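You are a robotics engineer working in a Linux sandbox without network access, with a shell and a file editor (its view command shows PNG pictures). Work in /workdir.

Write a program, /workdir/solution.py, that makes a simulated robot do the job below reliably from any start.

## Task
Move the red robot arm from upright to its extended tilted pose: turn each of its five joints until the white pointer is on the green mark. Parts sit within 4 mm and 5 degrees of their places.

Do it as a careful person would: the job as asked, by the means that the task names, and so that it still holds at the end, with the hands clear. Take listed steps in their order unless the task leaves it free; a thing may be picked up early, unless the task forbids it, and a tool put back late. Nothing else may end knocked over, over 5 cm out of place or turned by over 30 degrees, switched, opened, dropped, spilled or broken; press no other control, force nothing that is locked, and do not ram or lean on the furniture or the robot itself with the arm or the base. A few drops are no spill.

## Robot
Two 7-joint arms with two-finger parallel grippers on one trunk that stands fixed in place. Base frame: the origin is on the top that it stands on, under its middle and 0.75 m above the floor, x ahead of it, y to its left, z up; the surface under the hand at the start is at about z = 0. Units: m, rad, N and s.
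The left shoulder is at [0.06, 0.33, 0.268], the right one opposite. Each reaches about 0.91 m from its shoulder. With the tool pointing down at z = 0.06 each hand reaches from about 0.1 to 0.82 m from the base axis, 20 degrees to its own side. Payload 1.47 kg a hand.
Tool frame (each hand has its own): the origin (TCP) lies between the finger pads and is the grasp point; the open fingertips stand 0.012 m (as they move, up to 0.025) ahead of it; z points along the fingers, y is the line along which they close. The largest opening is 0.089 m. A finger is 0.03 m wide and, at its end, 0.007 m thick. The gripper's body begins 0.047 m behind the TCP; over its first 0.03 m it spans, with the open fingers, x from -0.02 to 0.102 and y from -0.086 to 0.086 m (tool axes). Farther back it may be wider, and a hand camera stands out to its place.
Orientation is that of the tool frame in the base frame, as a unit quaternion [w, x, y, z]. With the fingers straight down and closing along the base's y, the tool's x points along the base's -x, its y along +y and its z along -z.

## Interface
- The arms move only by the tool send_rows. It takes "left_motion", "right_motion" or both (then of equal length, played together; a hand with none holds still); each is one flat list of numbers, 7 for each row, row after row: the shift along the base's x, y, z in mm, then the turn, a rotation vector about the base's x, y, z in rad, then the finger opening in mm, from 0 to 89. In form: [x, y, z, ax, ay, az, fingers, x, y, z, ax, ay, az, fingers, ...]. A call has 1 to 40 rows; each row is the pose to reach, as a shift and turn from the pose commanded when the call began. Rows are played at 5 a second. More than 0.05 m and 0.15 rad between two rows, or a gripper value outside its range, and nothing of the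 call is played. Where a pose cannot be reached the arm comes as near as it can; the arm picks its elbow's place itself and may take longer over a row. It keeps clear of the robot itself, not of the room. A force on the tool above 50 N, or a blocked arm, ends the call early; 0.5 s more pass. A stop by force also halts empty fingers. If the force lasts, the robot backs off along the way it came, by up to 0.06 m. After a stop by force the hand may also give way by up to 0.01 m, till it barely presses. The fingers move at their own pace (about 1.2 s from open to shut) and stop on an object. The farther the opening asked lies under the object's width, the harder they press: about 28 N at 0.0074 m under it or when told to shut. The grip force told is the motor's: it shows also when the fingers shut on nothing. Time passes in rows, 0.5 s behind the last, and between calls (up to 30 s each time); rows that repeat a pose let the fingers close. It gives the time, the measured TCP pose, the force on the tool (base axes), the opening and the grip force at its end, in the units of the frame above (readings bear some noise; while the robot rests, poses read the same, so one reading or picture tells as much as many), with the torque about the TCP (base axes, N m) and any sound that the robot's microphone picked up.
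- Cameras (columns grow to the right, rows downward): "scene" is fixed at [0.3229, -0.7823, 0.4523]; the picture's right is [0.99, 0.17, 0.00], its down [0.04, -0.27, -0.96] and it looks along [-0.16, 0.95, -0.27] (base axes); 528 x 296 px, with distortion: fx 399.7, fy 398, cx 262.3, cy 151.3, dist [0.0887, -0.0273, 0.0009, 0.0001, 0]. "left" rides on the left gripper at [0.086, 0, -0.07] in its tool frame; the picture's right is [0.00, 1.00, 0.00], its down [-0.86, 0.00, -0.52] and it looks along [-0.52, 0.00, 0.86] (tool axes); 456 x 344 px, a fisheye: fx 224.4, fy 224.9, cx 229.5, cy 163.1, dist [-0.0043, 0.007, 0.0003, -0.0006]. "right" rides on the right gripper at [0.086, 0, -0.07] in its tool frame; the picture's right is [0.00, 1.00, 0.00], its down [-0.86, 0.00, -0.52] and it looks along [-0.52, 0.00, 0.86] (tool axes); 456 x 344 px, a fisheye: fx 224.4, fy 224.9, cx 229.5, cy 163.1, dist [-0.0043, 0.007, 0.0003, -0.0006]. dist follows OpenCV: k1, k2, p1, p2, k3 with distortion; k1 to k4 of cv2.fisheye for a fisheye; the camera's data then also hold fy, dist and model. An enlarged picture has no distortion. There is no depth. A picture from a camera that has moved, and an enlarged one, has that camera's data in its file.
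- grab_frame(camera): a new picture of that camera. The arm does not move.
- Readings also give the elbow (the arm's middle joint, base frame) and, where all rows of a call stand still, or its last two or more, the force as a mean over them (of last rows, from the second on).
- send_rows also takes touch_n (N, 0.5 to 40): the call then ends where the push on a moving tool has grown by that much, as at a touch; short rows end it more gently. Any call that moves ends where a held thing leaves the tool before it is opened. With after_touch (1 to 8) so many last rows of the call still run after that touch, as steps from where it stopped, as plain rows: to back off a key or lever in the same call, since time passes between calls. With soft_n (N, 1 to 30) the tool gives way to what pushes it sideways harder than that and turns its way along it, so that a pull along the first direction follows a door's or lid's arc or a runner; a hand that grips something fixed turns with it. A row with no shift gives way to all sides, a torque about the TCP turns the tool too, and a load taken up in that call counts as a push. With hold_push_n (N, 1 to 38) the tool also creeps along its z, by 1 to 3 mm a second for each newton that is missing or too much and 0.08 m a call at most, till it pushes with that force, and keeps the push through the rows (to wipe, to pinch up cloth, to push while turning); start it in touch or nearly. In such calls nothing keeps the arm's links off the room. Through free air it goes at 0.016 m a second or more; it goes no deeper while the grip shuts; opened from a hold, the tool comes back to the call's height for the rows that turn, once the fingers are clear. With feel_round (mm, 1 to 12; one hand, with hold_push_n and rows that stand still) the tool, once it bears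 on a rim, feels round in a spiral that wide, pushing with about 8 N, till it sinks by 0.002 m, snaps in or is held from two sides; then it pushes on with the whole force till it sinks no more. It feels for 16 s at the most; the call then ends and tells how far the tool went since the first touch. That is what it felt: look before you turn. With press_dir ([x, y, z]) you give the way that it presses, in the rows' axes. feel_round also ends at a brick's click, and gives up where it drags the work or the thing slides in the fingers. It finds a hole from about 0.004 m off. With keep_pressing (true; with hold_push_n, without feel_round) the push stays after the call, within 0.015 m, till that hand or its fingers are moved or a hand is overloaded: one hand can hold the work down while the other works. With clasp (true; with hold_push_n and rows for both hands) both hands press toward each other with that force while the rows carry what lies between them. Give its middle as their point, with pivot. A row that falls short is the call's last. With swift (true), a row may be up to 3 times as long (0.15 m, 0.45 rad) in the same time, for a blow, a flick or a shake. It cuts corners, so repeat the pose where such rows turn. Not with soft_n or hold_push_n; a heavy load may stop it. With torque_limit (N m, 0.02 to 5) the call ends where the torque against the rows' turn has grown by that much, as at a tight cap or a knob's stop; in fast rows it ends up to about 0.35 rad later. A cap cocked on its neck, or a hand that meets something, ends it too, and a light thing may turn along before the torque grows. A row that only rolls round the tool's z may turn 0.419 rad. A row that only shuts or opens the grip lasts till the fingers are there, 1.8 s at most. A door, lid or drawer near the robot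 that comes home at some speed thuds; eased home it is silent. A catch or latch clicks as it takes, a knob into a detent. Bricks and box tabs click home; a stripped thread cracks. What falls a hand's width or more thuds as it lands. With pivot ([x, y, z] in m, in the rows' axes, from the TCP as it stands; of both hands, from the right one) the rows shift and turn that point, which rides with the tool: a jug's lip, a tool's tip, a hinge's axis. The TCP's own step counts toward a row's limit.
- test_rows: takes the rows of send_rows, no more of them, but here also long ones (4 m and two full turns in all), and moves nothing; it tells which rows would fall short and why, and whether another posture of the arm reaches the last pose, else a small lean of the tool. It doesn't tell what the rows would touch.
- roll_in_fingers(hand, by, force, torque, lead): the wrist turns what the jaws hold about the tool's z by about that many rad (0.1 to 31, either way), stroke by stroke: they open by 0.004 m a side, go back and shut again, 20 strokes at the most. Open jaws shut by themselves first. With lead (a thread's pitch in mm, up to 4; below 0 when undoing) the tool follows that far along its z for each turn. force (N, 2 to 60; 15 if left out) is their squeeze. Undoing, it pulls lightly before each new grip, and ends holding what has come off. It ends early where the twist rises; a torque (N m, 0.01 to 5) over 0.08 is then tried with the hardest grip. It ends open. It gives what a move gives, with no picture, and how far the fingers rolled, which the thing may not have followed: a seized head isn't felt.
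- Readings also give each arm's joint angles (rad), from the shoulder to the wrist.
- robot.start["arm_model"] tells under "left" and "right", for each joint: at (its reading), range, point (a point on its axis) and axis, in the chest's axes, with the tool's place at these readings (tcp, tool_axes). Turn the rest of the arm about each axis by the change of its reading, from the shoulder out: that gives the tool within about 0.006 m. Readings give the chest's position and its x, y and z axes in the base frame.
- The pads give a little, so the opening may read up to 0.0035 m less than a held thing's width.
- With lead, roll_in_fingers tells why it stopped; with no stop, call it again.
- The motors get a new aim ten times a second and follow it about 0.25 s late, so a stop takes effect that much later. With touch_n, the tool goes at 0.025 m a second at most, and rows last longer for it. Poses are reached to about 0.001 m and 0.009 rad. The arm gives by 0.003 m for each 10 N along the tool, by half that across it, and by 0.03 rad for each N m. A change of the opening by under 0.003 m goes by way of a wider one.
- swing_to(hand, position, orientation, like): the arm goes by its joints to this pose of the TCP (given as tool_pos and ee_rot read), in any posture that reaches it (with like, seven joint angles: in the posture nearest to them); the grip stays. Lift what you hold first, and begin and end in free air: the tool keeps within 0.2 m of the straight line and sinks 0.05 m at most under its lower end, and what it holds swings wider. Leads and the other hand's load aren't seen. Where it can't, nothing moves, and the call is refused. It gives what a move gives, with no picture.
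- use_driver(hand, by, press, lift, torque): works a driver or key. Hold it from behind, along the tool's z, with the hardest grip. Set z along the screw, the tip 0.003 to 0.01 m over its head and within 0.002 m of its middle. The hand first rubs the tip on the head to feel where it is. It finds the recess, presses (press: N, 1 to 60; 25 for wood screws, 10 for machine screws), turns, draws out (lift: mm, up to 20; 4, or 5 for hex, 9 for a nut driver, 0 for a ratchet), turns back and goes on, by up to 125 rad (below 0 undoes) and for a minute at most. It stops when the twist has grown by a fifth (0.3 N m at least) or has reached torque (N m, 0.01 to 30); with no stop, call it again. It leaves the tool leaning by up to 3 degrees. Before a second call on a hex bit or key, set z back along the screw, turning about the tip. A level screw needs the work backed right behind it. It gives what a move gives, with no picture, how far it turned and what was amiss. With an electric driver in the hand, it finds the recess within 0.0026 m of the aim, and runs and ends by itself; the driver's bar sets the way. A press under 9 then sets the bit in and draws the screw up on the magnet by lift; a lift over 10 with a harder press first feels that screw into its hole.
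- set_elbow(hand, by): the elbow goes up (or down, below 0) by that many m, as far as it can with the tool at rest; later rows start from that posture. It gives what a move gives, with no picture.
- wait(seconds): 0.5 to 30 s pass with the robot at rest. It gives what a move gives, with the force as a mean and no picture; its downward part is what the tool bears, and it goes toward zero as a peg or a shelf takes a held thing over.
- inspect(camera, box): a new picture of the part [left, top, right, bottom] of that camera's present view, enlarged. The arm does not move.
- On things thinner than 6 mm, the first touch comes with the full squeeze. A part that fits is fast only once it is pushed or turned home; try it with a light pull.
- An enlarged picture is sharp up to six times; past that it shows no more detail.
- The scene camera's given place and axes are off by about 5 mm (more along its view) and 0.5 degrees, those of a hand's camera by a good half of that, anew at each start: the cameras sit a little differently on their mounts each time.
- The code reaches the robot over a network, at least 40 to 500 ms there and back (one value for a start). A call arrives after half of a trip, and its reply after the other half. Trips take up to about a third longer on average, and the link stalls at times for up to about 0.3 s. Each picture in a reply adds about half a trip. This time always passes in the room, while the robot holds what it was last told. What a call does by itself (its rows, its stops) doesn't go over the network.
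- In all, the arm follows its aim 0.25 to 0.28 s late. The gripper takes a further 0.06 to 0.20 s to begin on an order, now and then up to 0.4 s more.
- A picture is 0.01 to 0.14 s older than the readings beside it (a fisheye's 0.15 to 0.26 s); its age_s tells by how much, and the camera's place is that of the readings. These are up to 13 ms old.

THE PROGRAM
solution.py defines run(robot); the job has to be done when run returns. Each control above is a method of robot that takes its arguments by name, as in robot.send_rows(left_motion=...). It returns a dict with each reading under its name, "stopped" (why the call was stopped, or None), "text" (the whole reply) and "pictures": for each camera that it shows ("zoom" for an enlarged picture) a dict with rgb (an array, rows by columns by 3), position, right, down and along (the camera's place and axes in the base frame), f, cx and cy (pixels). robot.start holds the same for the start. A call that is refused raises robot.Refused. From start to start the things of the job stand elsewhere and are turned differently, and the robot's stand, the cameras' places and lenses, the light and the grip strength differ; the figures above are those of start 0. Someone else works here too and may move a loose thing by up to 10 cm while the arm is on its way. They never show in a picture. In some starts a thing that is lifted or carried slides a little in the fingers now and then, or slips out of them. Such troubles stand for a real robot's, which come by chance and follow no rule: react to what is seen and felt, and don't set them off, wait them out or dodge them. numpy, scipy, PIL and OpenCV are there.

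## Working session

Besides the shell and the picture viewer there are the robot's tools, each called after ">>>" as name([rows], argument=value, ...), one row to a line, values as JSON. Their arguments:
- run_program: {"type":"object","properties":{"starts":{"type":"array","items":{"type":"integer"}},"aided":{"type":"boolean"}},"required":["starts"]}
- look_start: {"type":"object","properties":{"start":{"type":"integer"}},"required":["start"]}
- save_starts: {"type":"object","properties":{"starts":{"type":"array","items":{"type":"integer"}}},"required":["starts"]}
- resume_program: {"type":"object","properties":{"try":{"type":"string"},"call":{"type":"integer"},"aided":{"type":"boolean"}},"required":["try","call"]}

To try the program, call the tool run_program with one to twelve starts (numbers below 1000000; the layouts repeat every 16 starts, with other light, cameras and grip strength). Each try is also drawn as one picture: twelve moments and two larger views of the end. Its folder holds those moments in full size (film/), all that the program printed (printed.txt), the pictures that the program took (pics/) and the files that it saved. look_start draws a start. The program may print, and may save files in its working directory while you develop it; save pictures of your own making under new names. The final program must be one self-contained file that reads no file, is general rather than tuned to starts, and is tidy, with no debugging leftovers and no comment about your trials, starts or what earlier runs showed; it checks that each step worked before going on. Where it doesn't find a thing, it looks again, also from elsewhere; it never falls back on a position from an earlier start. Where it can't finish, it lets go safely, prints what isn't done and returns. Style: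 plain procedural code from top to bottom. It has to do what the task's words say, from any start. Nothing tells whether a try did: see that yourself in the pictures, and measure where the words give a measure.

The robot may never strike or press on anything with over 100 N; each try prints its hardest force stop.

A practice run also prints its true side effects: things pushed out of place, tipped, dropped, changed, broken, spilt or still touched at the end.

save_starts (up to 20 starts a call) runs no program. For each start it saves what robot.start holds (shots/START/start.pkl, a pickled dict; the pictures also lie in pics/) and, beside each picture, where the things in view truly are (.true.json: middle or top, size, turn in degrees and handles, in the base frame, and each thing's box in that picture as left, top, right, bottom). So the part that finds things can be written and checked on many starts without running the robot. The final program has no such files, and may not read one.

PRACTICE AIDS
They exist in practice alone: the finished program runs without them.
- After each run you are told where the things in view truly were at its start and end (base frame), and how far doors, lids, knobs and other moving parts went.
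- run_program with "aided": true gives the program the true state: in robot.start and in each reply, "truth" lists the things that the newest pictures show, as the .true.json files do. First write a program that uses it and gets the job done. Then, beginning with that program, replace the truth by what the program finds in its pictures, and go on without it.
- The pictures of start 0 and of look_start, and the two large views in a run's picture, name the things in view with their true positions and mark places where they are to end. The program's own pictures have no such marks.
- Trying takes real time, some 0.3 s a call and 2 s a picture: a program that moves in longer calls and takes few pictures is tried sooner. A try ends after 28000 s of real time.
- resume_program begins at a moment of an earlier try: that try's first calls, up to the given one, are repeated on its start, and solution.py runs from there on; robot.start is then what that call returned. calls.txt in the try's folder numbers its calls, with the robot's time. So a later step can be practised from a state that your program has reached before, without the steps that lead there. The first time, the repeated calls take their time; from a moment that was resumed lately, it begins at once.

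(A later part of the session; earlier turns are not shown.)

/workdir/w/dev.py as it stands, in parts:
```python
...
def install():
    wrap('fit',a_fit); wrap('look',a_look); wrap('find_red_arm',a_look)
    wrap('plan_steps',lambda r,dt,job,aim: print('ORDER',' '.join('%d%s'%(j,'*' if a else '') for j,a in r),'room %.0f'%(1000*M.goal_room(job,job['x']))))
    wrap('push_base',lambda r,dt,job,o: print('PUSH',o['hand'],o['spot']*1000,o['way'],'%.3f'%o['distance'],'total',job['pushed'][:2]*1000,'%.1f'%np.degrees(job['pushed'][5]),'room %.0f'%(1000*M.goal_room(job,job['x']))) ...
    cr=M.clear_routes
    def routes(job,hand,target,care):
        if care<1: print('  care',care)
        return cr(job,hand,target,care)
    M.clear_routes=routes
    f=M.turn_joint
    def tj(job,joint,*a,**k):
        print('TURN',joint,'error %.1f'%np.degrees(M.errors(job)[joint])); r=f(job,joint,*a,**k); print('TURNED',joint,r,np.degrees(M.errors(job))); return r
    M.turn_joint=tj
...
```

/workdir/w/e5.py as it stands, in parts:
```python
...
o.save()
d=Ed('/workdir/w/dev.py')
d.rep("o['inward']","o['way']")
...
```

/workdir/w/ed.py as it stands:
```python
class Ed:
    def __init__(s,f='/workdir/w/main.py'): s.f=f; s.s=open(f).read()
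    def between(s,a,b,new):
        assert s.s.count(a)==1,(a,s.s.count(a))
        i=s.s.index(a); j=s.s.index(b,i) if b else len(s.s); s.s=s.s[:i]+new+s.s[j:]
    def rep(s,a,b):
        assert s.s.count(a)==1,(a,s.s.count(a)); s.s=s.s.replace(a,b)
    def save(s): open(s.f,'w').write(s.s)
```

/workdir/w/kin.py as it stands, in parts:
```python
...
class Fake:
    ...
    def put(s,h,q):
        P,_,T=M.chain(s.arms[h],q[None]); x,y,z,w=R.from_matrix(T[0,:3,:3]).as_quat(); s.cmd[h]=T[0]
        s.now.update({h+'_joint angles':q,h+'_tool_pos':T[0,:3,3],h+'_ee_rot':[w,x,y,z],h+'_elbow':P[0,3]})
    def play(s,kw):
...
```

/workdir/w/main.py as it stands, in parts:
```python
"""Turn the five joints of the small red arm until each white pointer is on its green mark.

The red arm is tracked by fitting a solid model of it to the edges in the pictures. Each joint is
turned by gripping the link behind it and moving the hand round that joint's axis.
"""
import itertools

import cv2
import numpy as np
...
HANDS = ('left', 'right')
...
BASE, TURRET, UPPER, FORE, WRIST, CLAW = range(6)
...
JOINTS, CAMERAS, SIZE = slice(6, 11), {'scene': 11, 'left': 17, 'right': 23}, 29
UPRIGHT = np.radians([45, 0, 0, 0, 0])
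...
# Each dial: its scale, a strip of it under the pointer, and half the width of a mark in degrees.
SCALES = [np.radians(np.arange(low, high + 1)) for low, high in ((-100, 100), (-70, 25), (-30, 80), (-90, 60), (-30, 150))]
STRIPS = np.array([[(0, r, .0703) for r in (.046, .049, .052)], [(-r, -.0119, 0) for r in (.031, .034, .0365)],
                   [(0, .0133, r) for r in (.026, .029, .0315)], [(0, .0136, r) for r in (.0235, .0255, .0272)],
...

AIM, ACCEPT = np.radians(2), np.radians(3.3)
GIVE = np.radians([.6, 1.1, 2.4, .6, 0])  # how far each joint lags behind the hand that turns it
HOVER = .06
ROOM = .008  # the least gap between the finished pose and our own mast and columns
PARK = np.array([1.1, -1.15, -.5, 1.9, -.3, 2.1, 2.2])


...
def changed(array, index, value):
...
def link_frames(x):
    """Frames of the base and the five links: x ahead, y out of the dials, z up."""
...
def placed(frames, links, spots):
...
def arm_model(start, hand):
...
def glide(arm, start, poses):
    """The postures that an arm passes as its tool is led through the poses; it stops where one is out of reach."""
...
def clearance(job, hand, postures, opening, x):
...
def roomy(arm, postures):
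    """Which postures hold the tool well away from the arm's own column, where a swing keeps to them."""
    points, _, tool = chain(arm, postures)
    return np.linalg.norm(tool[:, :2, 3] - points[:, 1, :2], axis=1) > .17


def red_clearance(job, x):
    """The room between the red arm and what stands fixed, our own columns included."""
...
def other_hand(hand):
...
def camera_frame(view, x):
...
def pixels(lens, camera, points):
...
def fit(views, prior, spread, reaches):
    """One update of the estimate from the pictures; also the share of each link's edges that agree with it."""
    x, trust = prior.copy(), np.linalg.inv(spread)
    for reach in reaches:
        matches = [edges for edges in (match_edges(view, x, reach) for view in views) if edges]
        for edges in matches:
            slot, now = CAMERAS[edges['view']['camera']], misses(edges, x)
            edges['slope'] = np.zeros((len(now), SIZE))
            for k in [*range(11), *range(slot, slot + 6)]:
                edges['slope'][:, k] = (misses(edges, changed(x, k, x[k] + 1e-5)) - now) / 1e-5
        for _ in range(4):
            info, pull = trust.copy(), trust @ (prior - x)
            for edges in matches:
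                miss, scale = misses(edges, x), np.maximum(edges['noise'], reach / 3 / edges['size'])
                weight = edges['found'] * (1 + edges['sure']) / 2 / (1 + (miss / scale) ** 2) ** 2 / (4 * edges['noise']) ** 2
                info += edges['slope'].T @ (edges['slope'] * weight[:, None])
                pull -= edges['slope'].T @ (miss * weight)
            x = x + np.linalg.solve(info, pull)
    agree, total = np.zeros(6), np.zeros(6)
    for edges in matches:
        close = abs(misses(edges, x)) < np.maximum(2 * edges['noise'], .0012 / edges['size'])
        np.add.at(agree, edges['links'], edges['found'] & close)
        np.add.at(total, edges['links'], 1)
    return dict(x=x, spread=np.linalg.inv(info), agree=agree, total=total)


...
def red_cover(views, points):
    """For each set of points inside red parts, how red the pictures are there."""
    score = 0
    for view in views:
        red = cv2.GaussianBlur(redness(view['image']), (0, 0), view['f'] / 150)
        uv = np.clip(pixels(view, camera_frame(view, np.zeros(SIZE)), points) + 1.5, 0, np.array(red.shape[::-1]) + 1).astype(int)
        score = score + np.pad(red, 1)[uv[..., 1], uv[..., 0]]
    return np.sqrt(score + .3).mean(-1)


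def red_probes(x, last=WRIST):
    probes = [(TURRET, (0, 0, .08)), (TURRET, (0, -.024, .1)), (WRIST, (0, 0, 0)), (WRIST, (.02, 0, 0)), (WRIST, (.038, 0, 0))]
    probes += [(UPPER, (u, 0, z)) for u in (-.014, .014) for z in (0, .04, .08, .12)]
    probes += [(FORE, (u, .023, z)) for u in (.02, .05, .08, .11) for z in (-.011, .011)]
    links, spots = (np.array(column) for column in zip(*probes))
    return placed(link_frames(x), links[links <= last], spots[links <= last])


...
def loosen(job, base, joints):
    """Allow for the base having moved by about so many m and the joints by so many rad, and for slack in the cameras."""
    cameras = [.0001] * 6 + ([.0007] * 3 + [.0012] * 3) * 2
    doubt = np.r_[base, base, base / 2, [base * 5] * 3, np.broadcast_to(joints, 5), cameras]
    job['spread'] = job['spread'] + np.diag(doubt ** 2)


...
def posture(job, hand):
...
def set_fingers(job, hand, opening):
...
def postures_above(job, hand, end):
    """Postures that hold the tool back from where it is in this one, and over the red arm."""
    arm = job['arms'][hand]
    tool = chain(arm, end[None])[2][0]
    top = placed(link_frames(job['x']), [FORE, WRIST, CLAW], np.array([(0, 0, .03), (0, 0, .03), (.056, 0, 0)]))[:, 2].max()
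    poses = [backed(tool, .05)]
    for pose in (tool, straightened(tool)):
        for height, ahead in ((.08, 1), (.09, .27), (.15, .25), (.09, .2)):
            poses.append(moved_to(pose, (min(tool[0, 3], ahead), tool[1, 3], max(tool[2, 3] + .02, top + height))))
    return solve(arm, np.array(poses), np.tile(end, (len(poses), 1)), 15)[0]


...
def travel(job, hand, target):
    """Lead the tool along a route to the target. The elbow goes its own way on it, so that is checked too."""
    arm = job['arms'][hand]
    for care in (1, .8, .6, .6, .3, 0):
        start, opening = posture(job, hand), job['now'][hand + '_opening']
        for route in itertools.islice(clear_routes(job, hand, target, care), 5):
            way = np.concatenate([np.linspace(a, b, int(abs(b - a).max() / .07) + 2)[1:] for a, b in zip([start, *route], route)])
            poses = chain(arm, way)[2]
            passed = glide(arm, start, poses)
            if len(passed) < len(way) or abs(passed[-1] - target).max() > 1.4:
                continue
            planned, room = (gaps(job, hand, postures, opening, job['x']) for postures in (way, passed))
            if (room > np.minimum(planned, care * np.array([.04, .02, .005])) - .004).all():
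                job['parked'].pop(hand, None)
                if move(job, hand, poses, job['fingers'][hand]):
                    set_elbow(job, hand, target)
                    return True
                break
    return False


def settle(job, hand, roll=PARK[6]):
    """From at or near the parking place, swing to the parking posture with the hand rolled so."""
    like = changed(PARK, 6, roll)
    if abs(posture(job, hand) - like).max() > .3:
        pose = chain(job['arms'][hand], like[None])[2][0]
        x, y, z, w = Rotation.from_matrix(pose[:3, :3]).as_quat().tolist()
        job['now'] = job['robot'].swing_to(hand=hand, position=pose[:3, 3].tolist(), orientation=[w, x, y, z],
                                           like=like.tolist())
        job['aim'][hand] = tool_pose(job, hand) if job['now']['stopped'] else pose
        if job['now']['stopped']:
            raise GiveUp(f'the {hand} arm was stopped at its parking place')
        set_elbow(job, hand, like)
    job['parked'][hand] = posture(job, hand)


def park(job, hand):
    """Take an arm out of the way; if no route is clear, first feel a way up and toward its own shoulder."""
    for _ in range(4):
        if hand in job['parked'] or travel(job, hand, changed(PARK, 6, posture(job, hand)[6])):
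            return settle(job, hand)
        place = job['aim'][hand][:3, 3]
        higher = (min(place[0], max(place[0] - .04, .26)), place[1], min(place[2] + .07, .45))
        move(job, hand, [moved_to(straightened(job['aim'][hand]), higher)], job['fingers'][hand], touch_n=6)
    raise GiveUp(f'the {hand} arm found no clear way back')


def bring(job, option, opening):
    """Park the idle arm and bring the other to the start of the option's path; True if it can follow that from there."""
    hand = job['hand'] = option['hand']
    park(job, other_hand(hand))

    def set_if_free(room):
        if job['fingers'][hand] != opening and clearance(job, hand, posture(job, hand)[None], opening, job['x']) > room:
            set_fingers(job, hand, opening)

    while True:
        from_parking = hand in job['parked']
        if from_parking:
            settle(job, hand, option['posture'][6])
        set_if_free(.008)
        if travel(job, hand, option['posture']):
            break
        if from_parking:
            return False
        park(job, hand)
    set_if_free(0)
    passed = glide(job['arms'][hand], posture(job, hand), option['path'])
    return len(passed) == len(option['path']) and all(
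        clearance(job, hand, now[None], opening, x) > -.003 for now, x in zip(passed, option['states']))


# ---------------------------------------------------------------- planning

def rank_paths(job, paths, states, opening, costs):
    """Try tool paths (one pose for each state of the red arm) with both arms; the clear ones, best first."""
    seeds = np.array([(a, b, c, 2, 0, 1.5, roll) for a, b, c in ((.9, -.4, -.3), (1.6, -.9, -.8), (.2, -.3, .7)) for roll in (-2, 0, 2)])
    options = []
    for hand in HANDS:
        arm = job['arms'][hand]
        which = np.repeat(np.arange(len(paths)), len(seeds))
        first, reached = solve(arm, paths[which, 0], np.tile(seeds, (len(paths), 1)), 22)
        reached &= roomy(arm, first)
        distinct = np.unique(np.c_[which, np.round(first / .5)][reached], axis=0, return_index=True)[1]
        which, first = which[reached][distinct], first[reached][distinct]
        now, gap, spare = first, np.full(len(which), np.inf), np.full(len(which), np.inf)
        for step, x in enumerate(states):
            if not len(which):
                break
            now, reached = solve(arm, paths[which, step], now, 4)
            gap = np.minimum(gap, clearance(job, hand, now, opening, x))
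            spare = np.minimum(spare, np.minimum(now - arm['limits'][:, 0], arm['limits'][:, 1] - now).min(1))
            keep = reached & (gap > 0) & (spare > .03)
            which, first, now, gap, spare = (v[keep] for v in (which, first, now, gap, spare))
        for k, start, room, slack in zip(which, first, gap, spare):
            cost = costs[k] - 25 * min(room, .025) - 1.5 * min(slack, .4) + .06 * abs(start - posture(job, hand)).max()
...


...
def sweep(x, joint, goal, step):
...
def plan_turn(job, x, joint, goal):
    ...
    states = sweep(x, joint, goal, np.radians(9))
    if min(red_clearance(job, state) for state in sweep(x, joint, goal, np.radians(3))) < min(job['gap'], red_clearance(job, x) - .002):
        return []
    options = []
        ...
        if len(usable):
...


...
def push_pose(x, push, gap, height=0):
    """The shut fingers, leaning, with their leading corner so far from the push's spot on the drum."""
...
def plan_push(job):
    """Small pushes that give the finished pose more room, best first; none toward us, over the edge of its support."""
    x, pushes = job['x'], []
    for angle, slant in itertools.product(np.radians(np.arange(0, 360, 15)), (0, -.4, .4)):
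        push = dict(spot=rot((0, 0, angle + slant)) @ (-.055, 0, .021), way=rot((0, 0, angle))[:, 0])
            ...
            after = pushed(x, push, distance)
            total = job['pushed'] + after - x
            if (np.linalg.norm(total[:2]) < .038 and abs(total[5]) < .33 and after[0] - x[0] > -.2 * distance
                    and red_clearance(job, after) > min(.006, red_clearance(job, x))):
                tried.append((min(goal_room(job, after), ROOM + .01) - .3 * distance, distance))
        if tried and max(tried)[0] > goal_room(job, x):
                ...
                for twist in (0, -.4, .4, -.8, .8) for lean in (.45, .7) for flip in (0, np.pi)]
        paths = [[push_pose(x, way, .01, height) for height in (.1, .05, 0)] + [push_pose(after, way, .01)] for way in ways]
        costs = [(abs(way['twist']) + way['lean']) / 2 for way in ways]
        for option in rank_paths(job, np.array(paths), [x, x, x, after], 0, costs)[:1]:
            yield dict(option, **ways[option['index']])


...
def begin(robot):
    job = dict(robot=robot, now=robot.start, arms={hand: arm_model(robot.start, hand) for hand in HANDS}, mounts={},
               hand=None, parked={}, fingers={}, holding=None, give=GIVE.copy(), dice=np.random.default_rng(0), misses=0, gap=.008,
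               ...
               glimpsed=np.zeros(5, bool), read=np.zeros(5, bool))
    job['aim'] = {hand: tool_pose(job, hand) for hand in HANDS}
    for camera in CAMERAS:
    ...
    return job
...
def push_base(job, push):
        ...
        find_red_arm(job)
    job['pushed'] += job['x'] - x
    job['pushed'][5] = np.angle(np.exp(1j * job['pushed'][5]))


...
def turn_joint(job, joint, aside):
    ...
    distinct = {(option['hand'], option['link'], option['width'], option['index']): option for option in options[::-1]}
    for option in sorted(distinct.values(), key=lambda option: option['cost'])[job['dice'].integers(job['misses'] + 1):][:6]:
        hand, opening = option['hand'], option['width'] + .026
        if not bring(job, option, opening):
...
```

```bash
cd /workdir/w && python - <<'E'
from ed import Ed
e=Ed()
e.between('"""Turn the five joints','import itertools','''"""Turn the five joints of the small red arm until each white pointer is on its green mark.

The red arm is tracked by fitting a solid model of it to the edges in the pictures, and the marks
are read off its dials. Each joint is turned by gripping the link behind it and moving the hand
round that joint's axis; a look after each turn tells whether it needs more. Where the finished
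pose would run into our own mast or columns, the red arm's base is first slid a little aside.
"""
''')
e.rep('''SCALES = [np.radians(np.arange(low, high + 1)) for low, high in ((-100, 100), (-70, 25), (-30, 80), (-90, 60), (-30, 150))]''',
'''SCALES = [np.radians(np.arange(low, high + 1))
          for low, high in ((-100, 100), (-70, 25), (-30, 80), (-90, 60), (-30, 150))]''')
e.rep('''AIM, ACCEPT = np.radians(2), np.radians(3.3)
''','''AIM, ACCEPT = np.radians(2), np.radians(3.3)  # errors worth another turn, and errors that must not remain
''')
e.rep('''HOVER = .06
''','''HOVER = .06  # how far back from a grip the hand stops to look
''')
e.rep('''PARK = np.array([1.1, -1.15, -.5, 1.9, -.3, 2.1, 2.2])
''','''PARK = np.array([1.1, -1.15, -.5, 1.9, -.3, 2.1, 2.2])  # an arm raised out of the way, its camera facing the work
''')
e.rep('''                weight = edges['found'] * (1 + edges['sure']) / 2 / (1 + (miss / scale) ** 2) ** 2 / (4 * edges['noise']) ** 2
''','''                weight = edges['found'] * (1 + edges['sure']) / 2 / (4 * edges['noise']) ** 2
                weight /= (1 + (miss / scale) ** 2) ** 2
''')
e.rep('''        uv = np.clip(pixels(view, camera_frame(view, np.zeros(SIZE)), points) + 1.5, 0, np.array(red.shape[::-1]) + 1).astype(int)
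''','''        uv = pixels(view, camera_frame(view, np.zeros(SIZE)), points)
        uv = np.clip(uv + 1.5, 0, np.array(red.shape[::-1]) + 1).astype(int)
''')
e.rep('''    probes = [(TURRET, (0, 0, .08)), (TURRET, (0, -.024, .1)), (WRIST, (0, 0, 0)), (WRIST, (.02, 0, 0)), (WRIST, (.038, 0, 0))]
''','''    probes = [(TURRET, (0, 0, .08)), (TURRET, (0, -.024, .1))] + [(WRIST, (u, 0, 0)) for u in (0, .02, .038)]
''')
e.rep('''    """Allow for the base having moved by about so many m and the joints by so many rad, and for slack in the cameras."""''',
'''    """Allow for a move of the base (m) and of the joints (rad), and for slack in the cameras."""''')
e.rep('''    top = placed(link_frames(job['x']), [FORE, WRIST, CLAW], np.array([(0, 0, .03), (0, 0, .03), (.056, 0, 0)]))[:, 2].max()
''','''    peaks = np.array([(0, 0, .03), (0, 0, .03), (.056, 0, 0)])
    top = placed(link_frames(job['x']), [FORE, WRIST, CLAW], peaks)[:, 2].max()
''')
e.rep('''            way = np.concatenate([np.linspace(a, b, int(abs(b - a).max() / .07) + 2)[1:] for a, b in zip([start, *route], route)])
''','''            way = np.concatenate([np.linspace(a, b, int(abs(b - a).max() / .07) + 2)[1:]
                                  for a, b in zip([start, *route], route)])
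''')
e.between('def bring(job, option, opening):','# ---------------------------------------------------------------- planning','''def bring(job, option, opening):
    """Park the idle arm and bring the other to the start of the option's path; True if that is clear from there."""
    hand = job['hand'] = option['hand']
    park(job, other_hand(hand))

    def set_if_free(least):
        room = clearance(job, hand, posture(job, hand)[None], opening, job['x'])
        if job['fingers'][hand] != opening and room > least:
            set_fingers(job, hand, opening)

    set_if_free(.008)
    if hand in job['parked'] or not travel(job, hand, option['posture']):
        park(job, hand, option['posture'][6])
        set_if_free(.008)
        if not travel(job, hand, option['posture']):
            return False
    set_if_free(0)
    passed = glide(job['arms'][hand], posture(job, hand), option['path'])
    return len(passed) == len(option['path']) and all(
        clearance(job, hand, now[None], opening, x) > -.003 for now, x in zip(passed, option['states']))


''')
e.rep('def settle(job, hand, roll=PARK[6]):','def settle(job, hand, roll):')
e.rep('def park(job, hand):','def park(job, hand, roll=PARK[6]):')
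e.rep('            return settle(job, hand)\n','            return settle(job, hand, roll)\n')
e.rep('        settle(job, hand)\n','        settle(job, hand, PARK[6])\n')
e.rep('''    seeds = np.array([(a, b, c, 2, 0, 1.5, roll) for a, b, c in ((.9, -.4, -.3), (1.6, -.9, -.8), (.2, -.3, .7)) for roll in (-2, 0, 2)])
''','''    seeds = np.array([(*shoulder, 2, 0, 1.5, roll)
                      for shoulder in ((.9, -.4, -.3), (1.6, -.9, -.8), (.2, -.3, .7)) for roll in (-2, 0, 2)])
''')
e.rep('''    if min(red_clearance(job, state) for state in sweep(x, joint, goal, np.radians(3))) < min(job['gap'], red_clearance(job, x) - .002):
''','''    tightest = min(red_clearance(job, state) for state in sweep(x, joint, goal, np.radians(3)))
    if tightest < min(job['gap'], red_clearance(job, x) - .002):
''')
e.rep('''        paths = [[push_pose(x, way, .01, height) for height in (.1, .05, 0)] + [push_pose(after, way, .01)] for way in ways]
''','''        paths = [[push_pose(x, way, .01, height) for height in (.1, .05, 0)] + [push_pose(after, way, .01)]
                 for way in ways]
''')
e.between('    job = dict(robot=robot',"    job['aim'] = {hand",'''    """What is known of our arms, of the red arm and of its dials, all in one dict."""
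    job = dict(robot=robot, now=robot.start, arms={hand: arm_model(robot.start, hand) for hand in HANDS},
               mounts={}, hand='left', parked={}, fingers={}, holding=None,
               x=changed(np.r_[.3, np.zeros(SIZE - 1)], JOINTS, UPRIGHT), found=False, turned=None,
               dials=[np.zeros((2, len(scale))) for scale in SCALES], marks=UPRIGHT.copy(),
               glimpsed=np.zeros(5, bool), read=np.zeros(5, bool),
               give=GIVE.copy(), dice=np.random.default_rng(0), misses=0, gap=.008)
''')
e.rep('''    for option in sorted(distinct.values(), key=lambda option: option['cost'])[job['dice'].integers(job['misses'] + 1):][:6]:
''','''    skipped = job['dice'].integers(job['misses'] + 1)
    for option in sorted(distinct.values(), key=lambda option: option['cost'])[skipped:skipped + 6]:
''')
e.rep('''    x, pushes = job['x'], []
''','''    x, home, pushes = job['x'], job.setdefault('home', job['x']), []
''')
e.rep('''            total = job['pushed'] + after - x
            if (np.linalg.norm(total[:2]) < .038 and abs(total[5]) < .33 and after[0] - x[0] > -.2 * distance
                    and red_clearance(job, after) > min(.006, red_clearance(job, x))):
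''','''            near_home = np.linalg.norm(after[:2] - home[:2]) < .038 and np.cos(after[5] - home[5]) > np.cos(.33)
            if (near_home and after[0] - x[0] > -.2 * distance
                    and red_clearance(job, after) > min(.006, red_clearance(job, x))):
''')
e.rep('''    job['pushed'] += job['x'] - x
    job['pushed'][5] = np.angle(np.exp(1j * job['pushed'][5]))
''','')
e.rep('''    """Which postures hold the tool well away from the arm's own column, where a swing keeps to them."""''',
'''    """Which postures hold the tool well away from the arm's own column."""''')
e.save()
d=Ed('/workdir/w/dev.py'); d.rep("job['pushed'][:2]*1000,'%.1f'%np.degrees(job['pushed'][5])","(job['x']-job['home'])[:2]*1000,'%.1f'%np.degrees((job['x']-job['home'])[5])"); d.save()
E
cd ..; awk 'length>120{print FNR": "$0}' w/main.py; sed -i "s/h+'_elbow':P\[0,3\]}/h+'_elbow':P[0,3],h+'_ft_force':[0,0,0]}/" w/kin.py; (python w/kin.py 0 1 2 3 4 5 6 7 31 > /tmp/k1.txt 2>&1 & python w/kin.py 8 9 10 11 12 13 14 15 > /tmp/k2.txt 2>&1; wait; cat /tmp/k1.txt /tmp/k2.txt | cut -c1-260)
```

```text
0: l0.2 l0.2 l0.1 T4 | l0.2 T4 | l0.0 T0 | r0.0 T3 | l0.2 T1 | l0.1 T2 | l0.0 err 0.0 worst [ 11.6 100.    8.4] rows 468 elb 4 short 0 26s
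1: l0.0 l0.3 r0.1 T4 | r0.6 T4 | r0.5 T0 | r0.6 T3 | r0.0 T1 | r0.4 T2 | l0.0 err 0.0 worst [ 11.6 100.    8.3] rows 522 elb 6 short 0 22s
2: l0.0 l0.4 l0.4 T4 | l0.5 T4 | l0.2 T0 | l0.3 T3 | l0.4 T1 | l0.2 T2 | l0.1 err 0.0 worst [ 19.9 100.    8.5] rows 381 elb 2 short 0 21s
3: l0.0 l0.0 r0.6 T4 | l0.0 T4 | l0.2 T0 | l0.1 T3 | l0.0 T1 | l0.0 T2 | l0.0 err 0.0 worst [ 15.5 100.    9.7] rows 452 elb 8 short 0 17s
4: l0.5 l0.2 l0.6 T0 | r0.2 l0.2 T4 | r0.2 T4 | r0.2 T3 | r0.1 T2 | rX r0.4 T1 | r0.0 err 0.0 worst [11.4 43.5  8.9] rows 686 elb 4 short 0 26s
5: l0.0 l0.3 r0.3 T4 | l0.0 T4 | l0.2 T0 | l0.1 T3 | l0.5 T1 | l0.2 T2 | l0.1 err 0.0 worst [ 15.5 100.    8. ] rows 499 elb 4 short 0 19s
6: l0.1 l0.0 r0.1 T4 | r0.1 T4 | r0.1 T0 | r0.2 T3 | r0.5 T1 | r0.0 T2 | r0.2 err 0.0 worst [ 11.6 100.    8. ] rows 455 elb 4 short 0 20s
7: l0.0 l0.4 l0.0 T4 | l0.2 T4 | l0.1 T0 | l0.1 T3 | l0.1 T1 | l0.3 T2 | l0.2 err 0.0 worst [ 19.9 100.   10.1] rows 385 elb 3 short 0 21s
31: l0.5 l0.3 l0.6 T4 | l0.2 T4 | l0.0 T0 | r0.3 T3 | l0.4 T1 | l0.1 T2 | r0.0 err 0.0 worst [13.6 16.6  7.9] rows 534 elb 3 short 0 19s
8: l0.0 l0.1 l0.6 T4 | l0.2 T4 | l0.1 T0 | l0.1 T3 | l0.2 T1 | l0.5 T2 | l0.0 err 0.0 worst [15.5 74.4 10.1] rows 382 elb 3 short 0 26s
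9: l0.0 l0.1 l0.3 T4 | l0.1 T4 | l0.2 T0 | l0.2 T3 | l0.1 T1 | l0.0 T2 | l0.0 err 0.0 worst [19.9 64.9 12.1] rows 374 elb 4 short 0 18s
10: l0.0 l0.0 l0.3 T4 | l0.8 T4 | l0.3 T0 | l0.6 T3 | l0.5 T1 | l0.0 T2 | l0.5 err 0.0 worst [ 15.5 100.   10.3] rows 429 elb 1 short 0 18s
11: l0.2 l0.0 l0.2 T4 | l0.1 T4 | l0.0 T0 | l0.0 T3 | l0.0 T1 | l0.0 T2 | l0.8 err 0.0 worst [ 22.6 100.    8.2] rows 429 elb 6 short 0 19s
12: l0.2 l0.3 l0.4 T0 | l0.5 l0.2 T4 | r0.0 T4 | r0.0 T3 | l0.4 T1 | l0.7 T2 | l0.2 err 0.0 worst [12.2 78.8  9.4] rows 625 elb 4 short 0 23s
13: l0.8 l0.0 r0.3 T4 | l0.3 T4 | l0.1 T0 | l0.2 T3 | l0.2 T1 | l0.3 T2 | l0.2 err 0.0 worst [ 15.5 100.    7. ] rows 536 elb 4 short 0 24s
14: l0.0 l0.1 r0.1 T4 | r0.0 T4 | r0.0 T0 | r0.4 T3 | r0.1 T1 | r0.2 T2 | r0.4 err 0.0 worst [ 15.5 100.    8.3] rows 470 elb 4 short 0 22s
15: l0.4 l0.0 l0.4 T4 | l0.0 T4 | l0.1 T0 | r0.3 T3 | l0.4 T1 | l0.1 T2 | r0.0 err 0.0 worst [11.8 16.4  7.9] rows 509 elb 3 short 0 18s
```

```bash
cd /workdir && sed -i "s/mounts={}, hand='left'/mounts={}, hand=None/" w/main.py && grep -n "hand=None" w/main.py
```

```text
1057:               mounts={}, hand=None, parked={}, fingers={}, holding=None,
```

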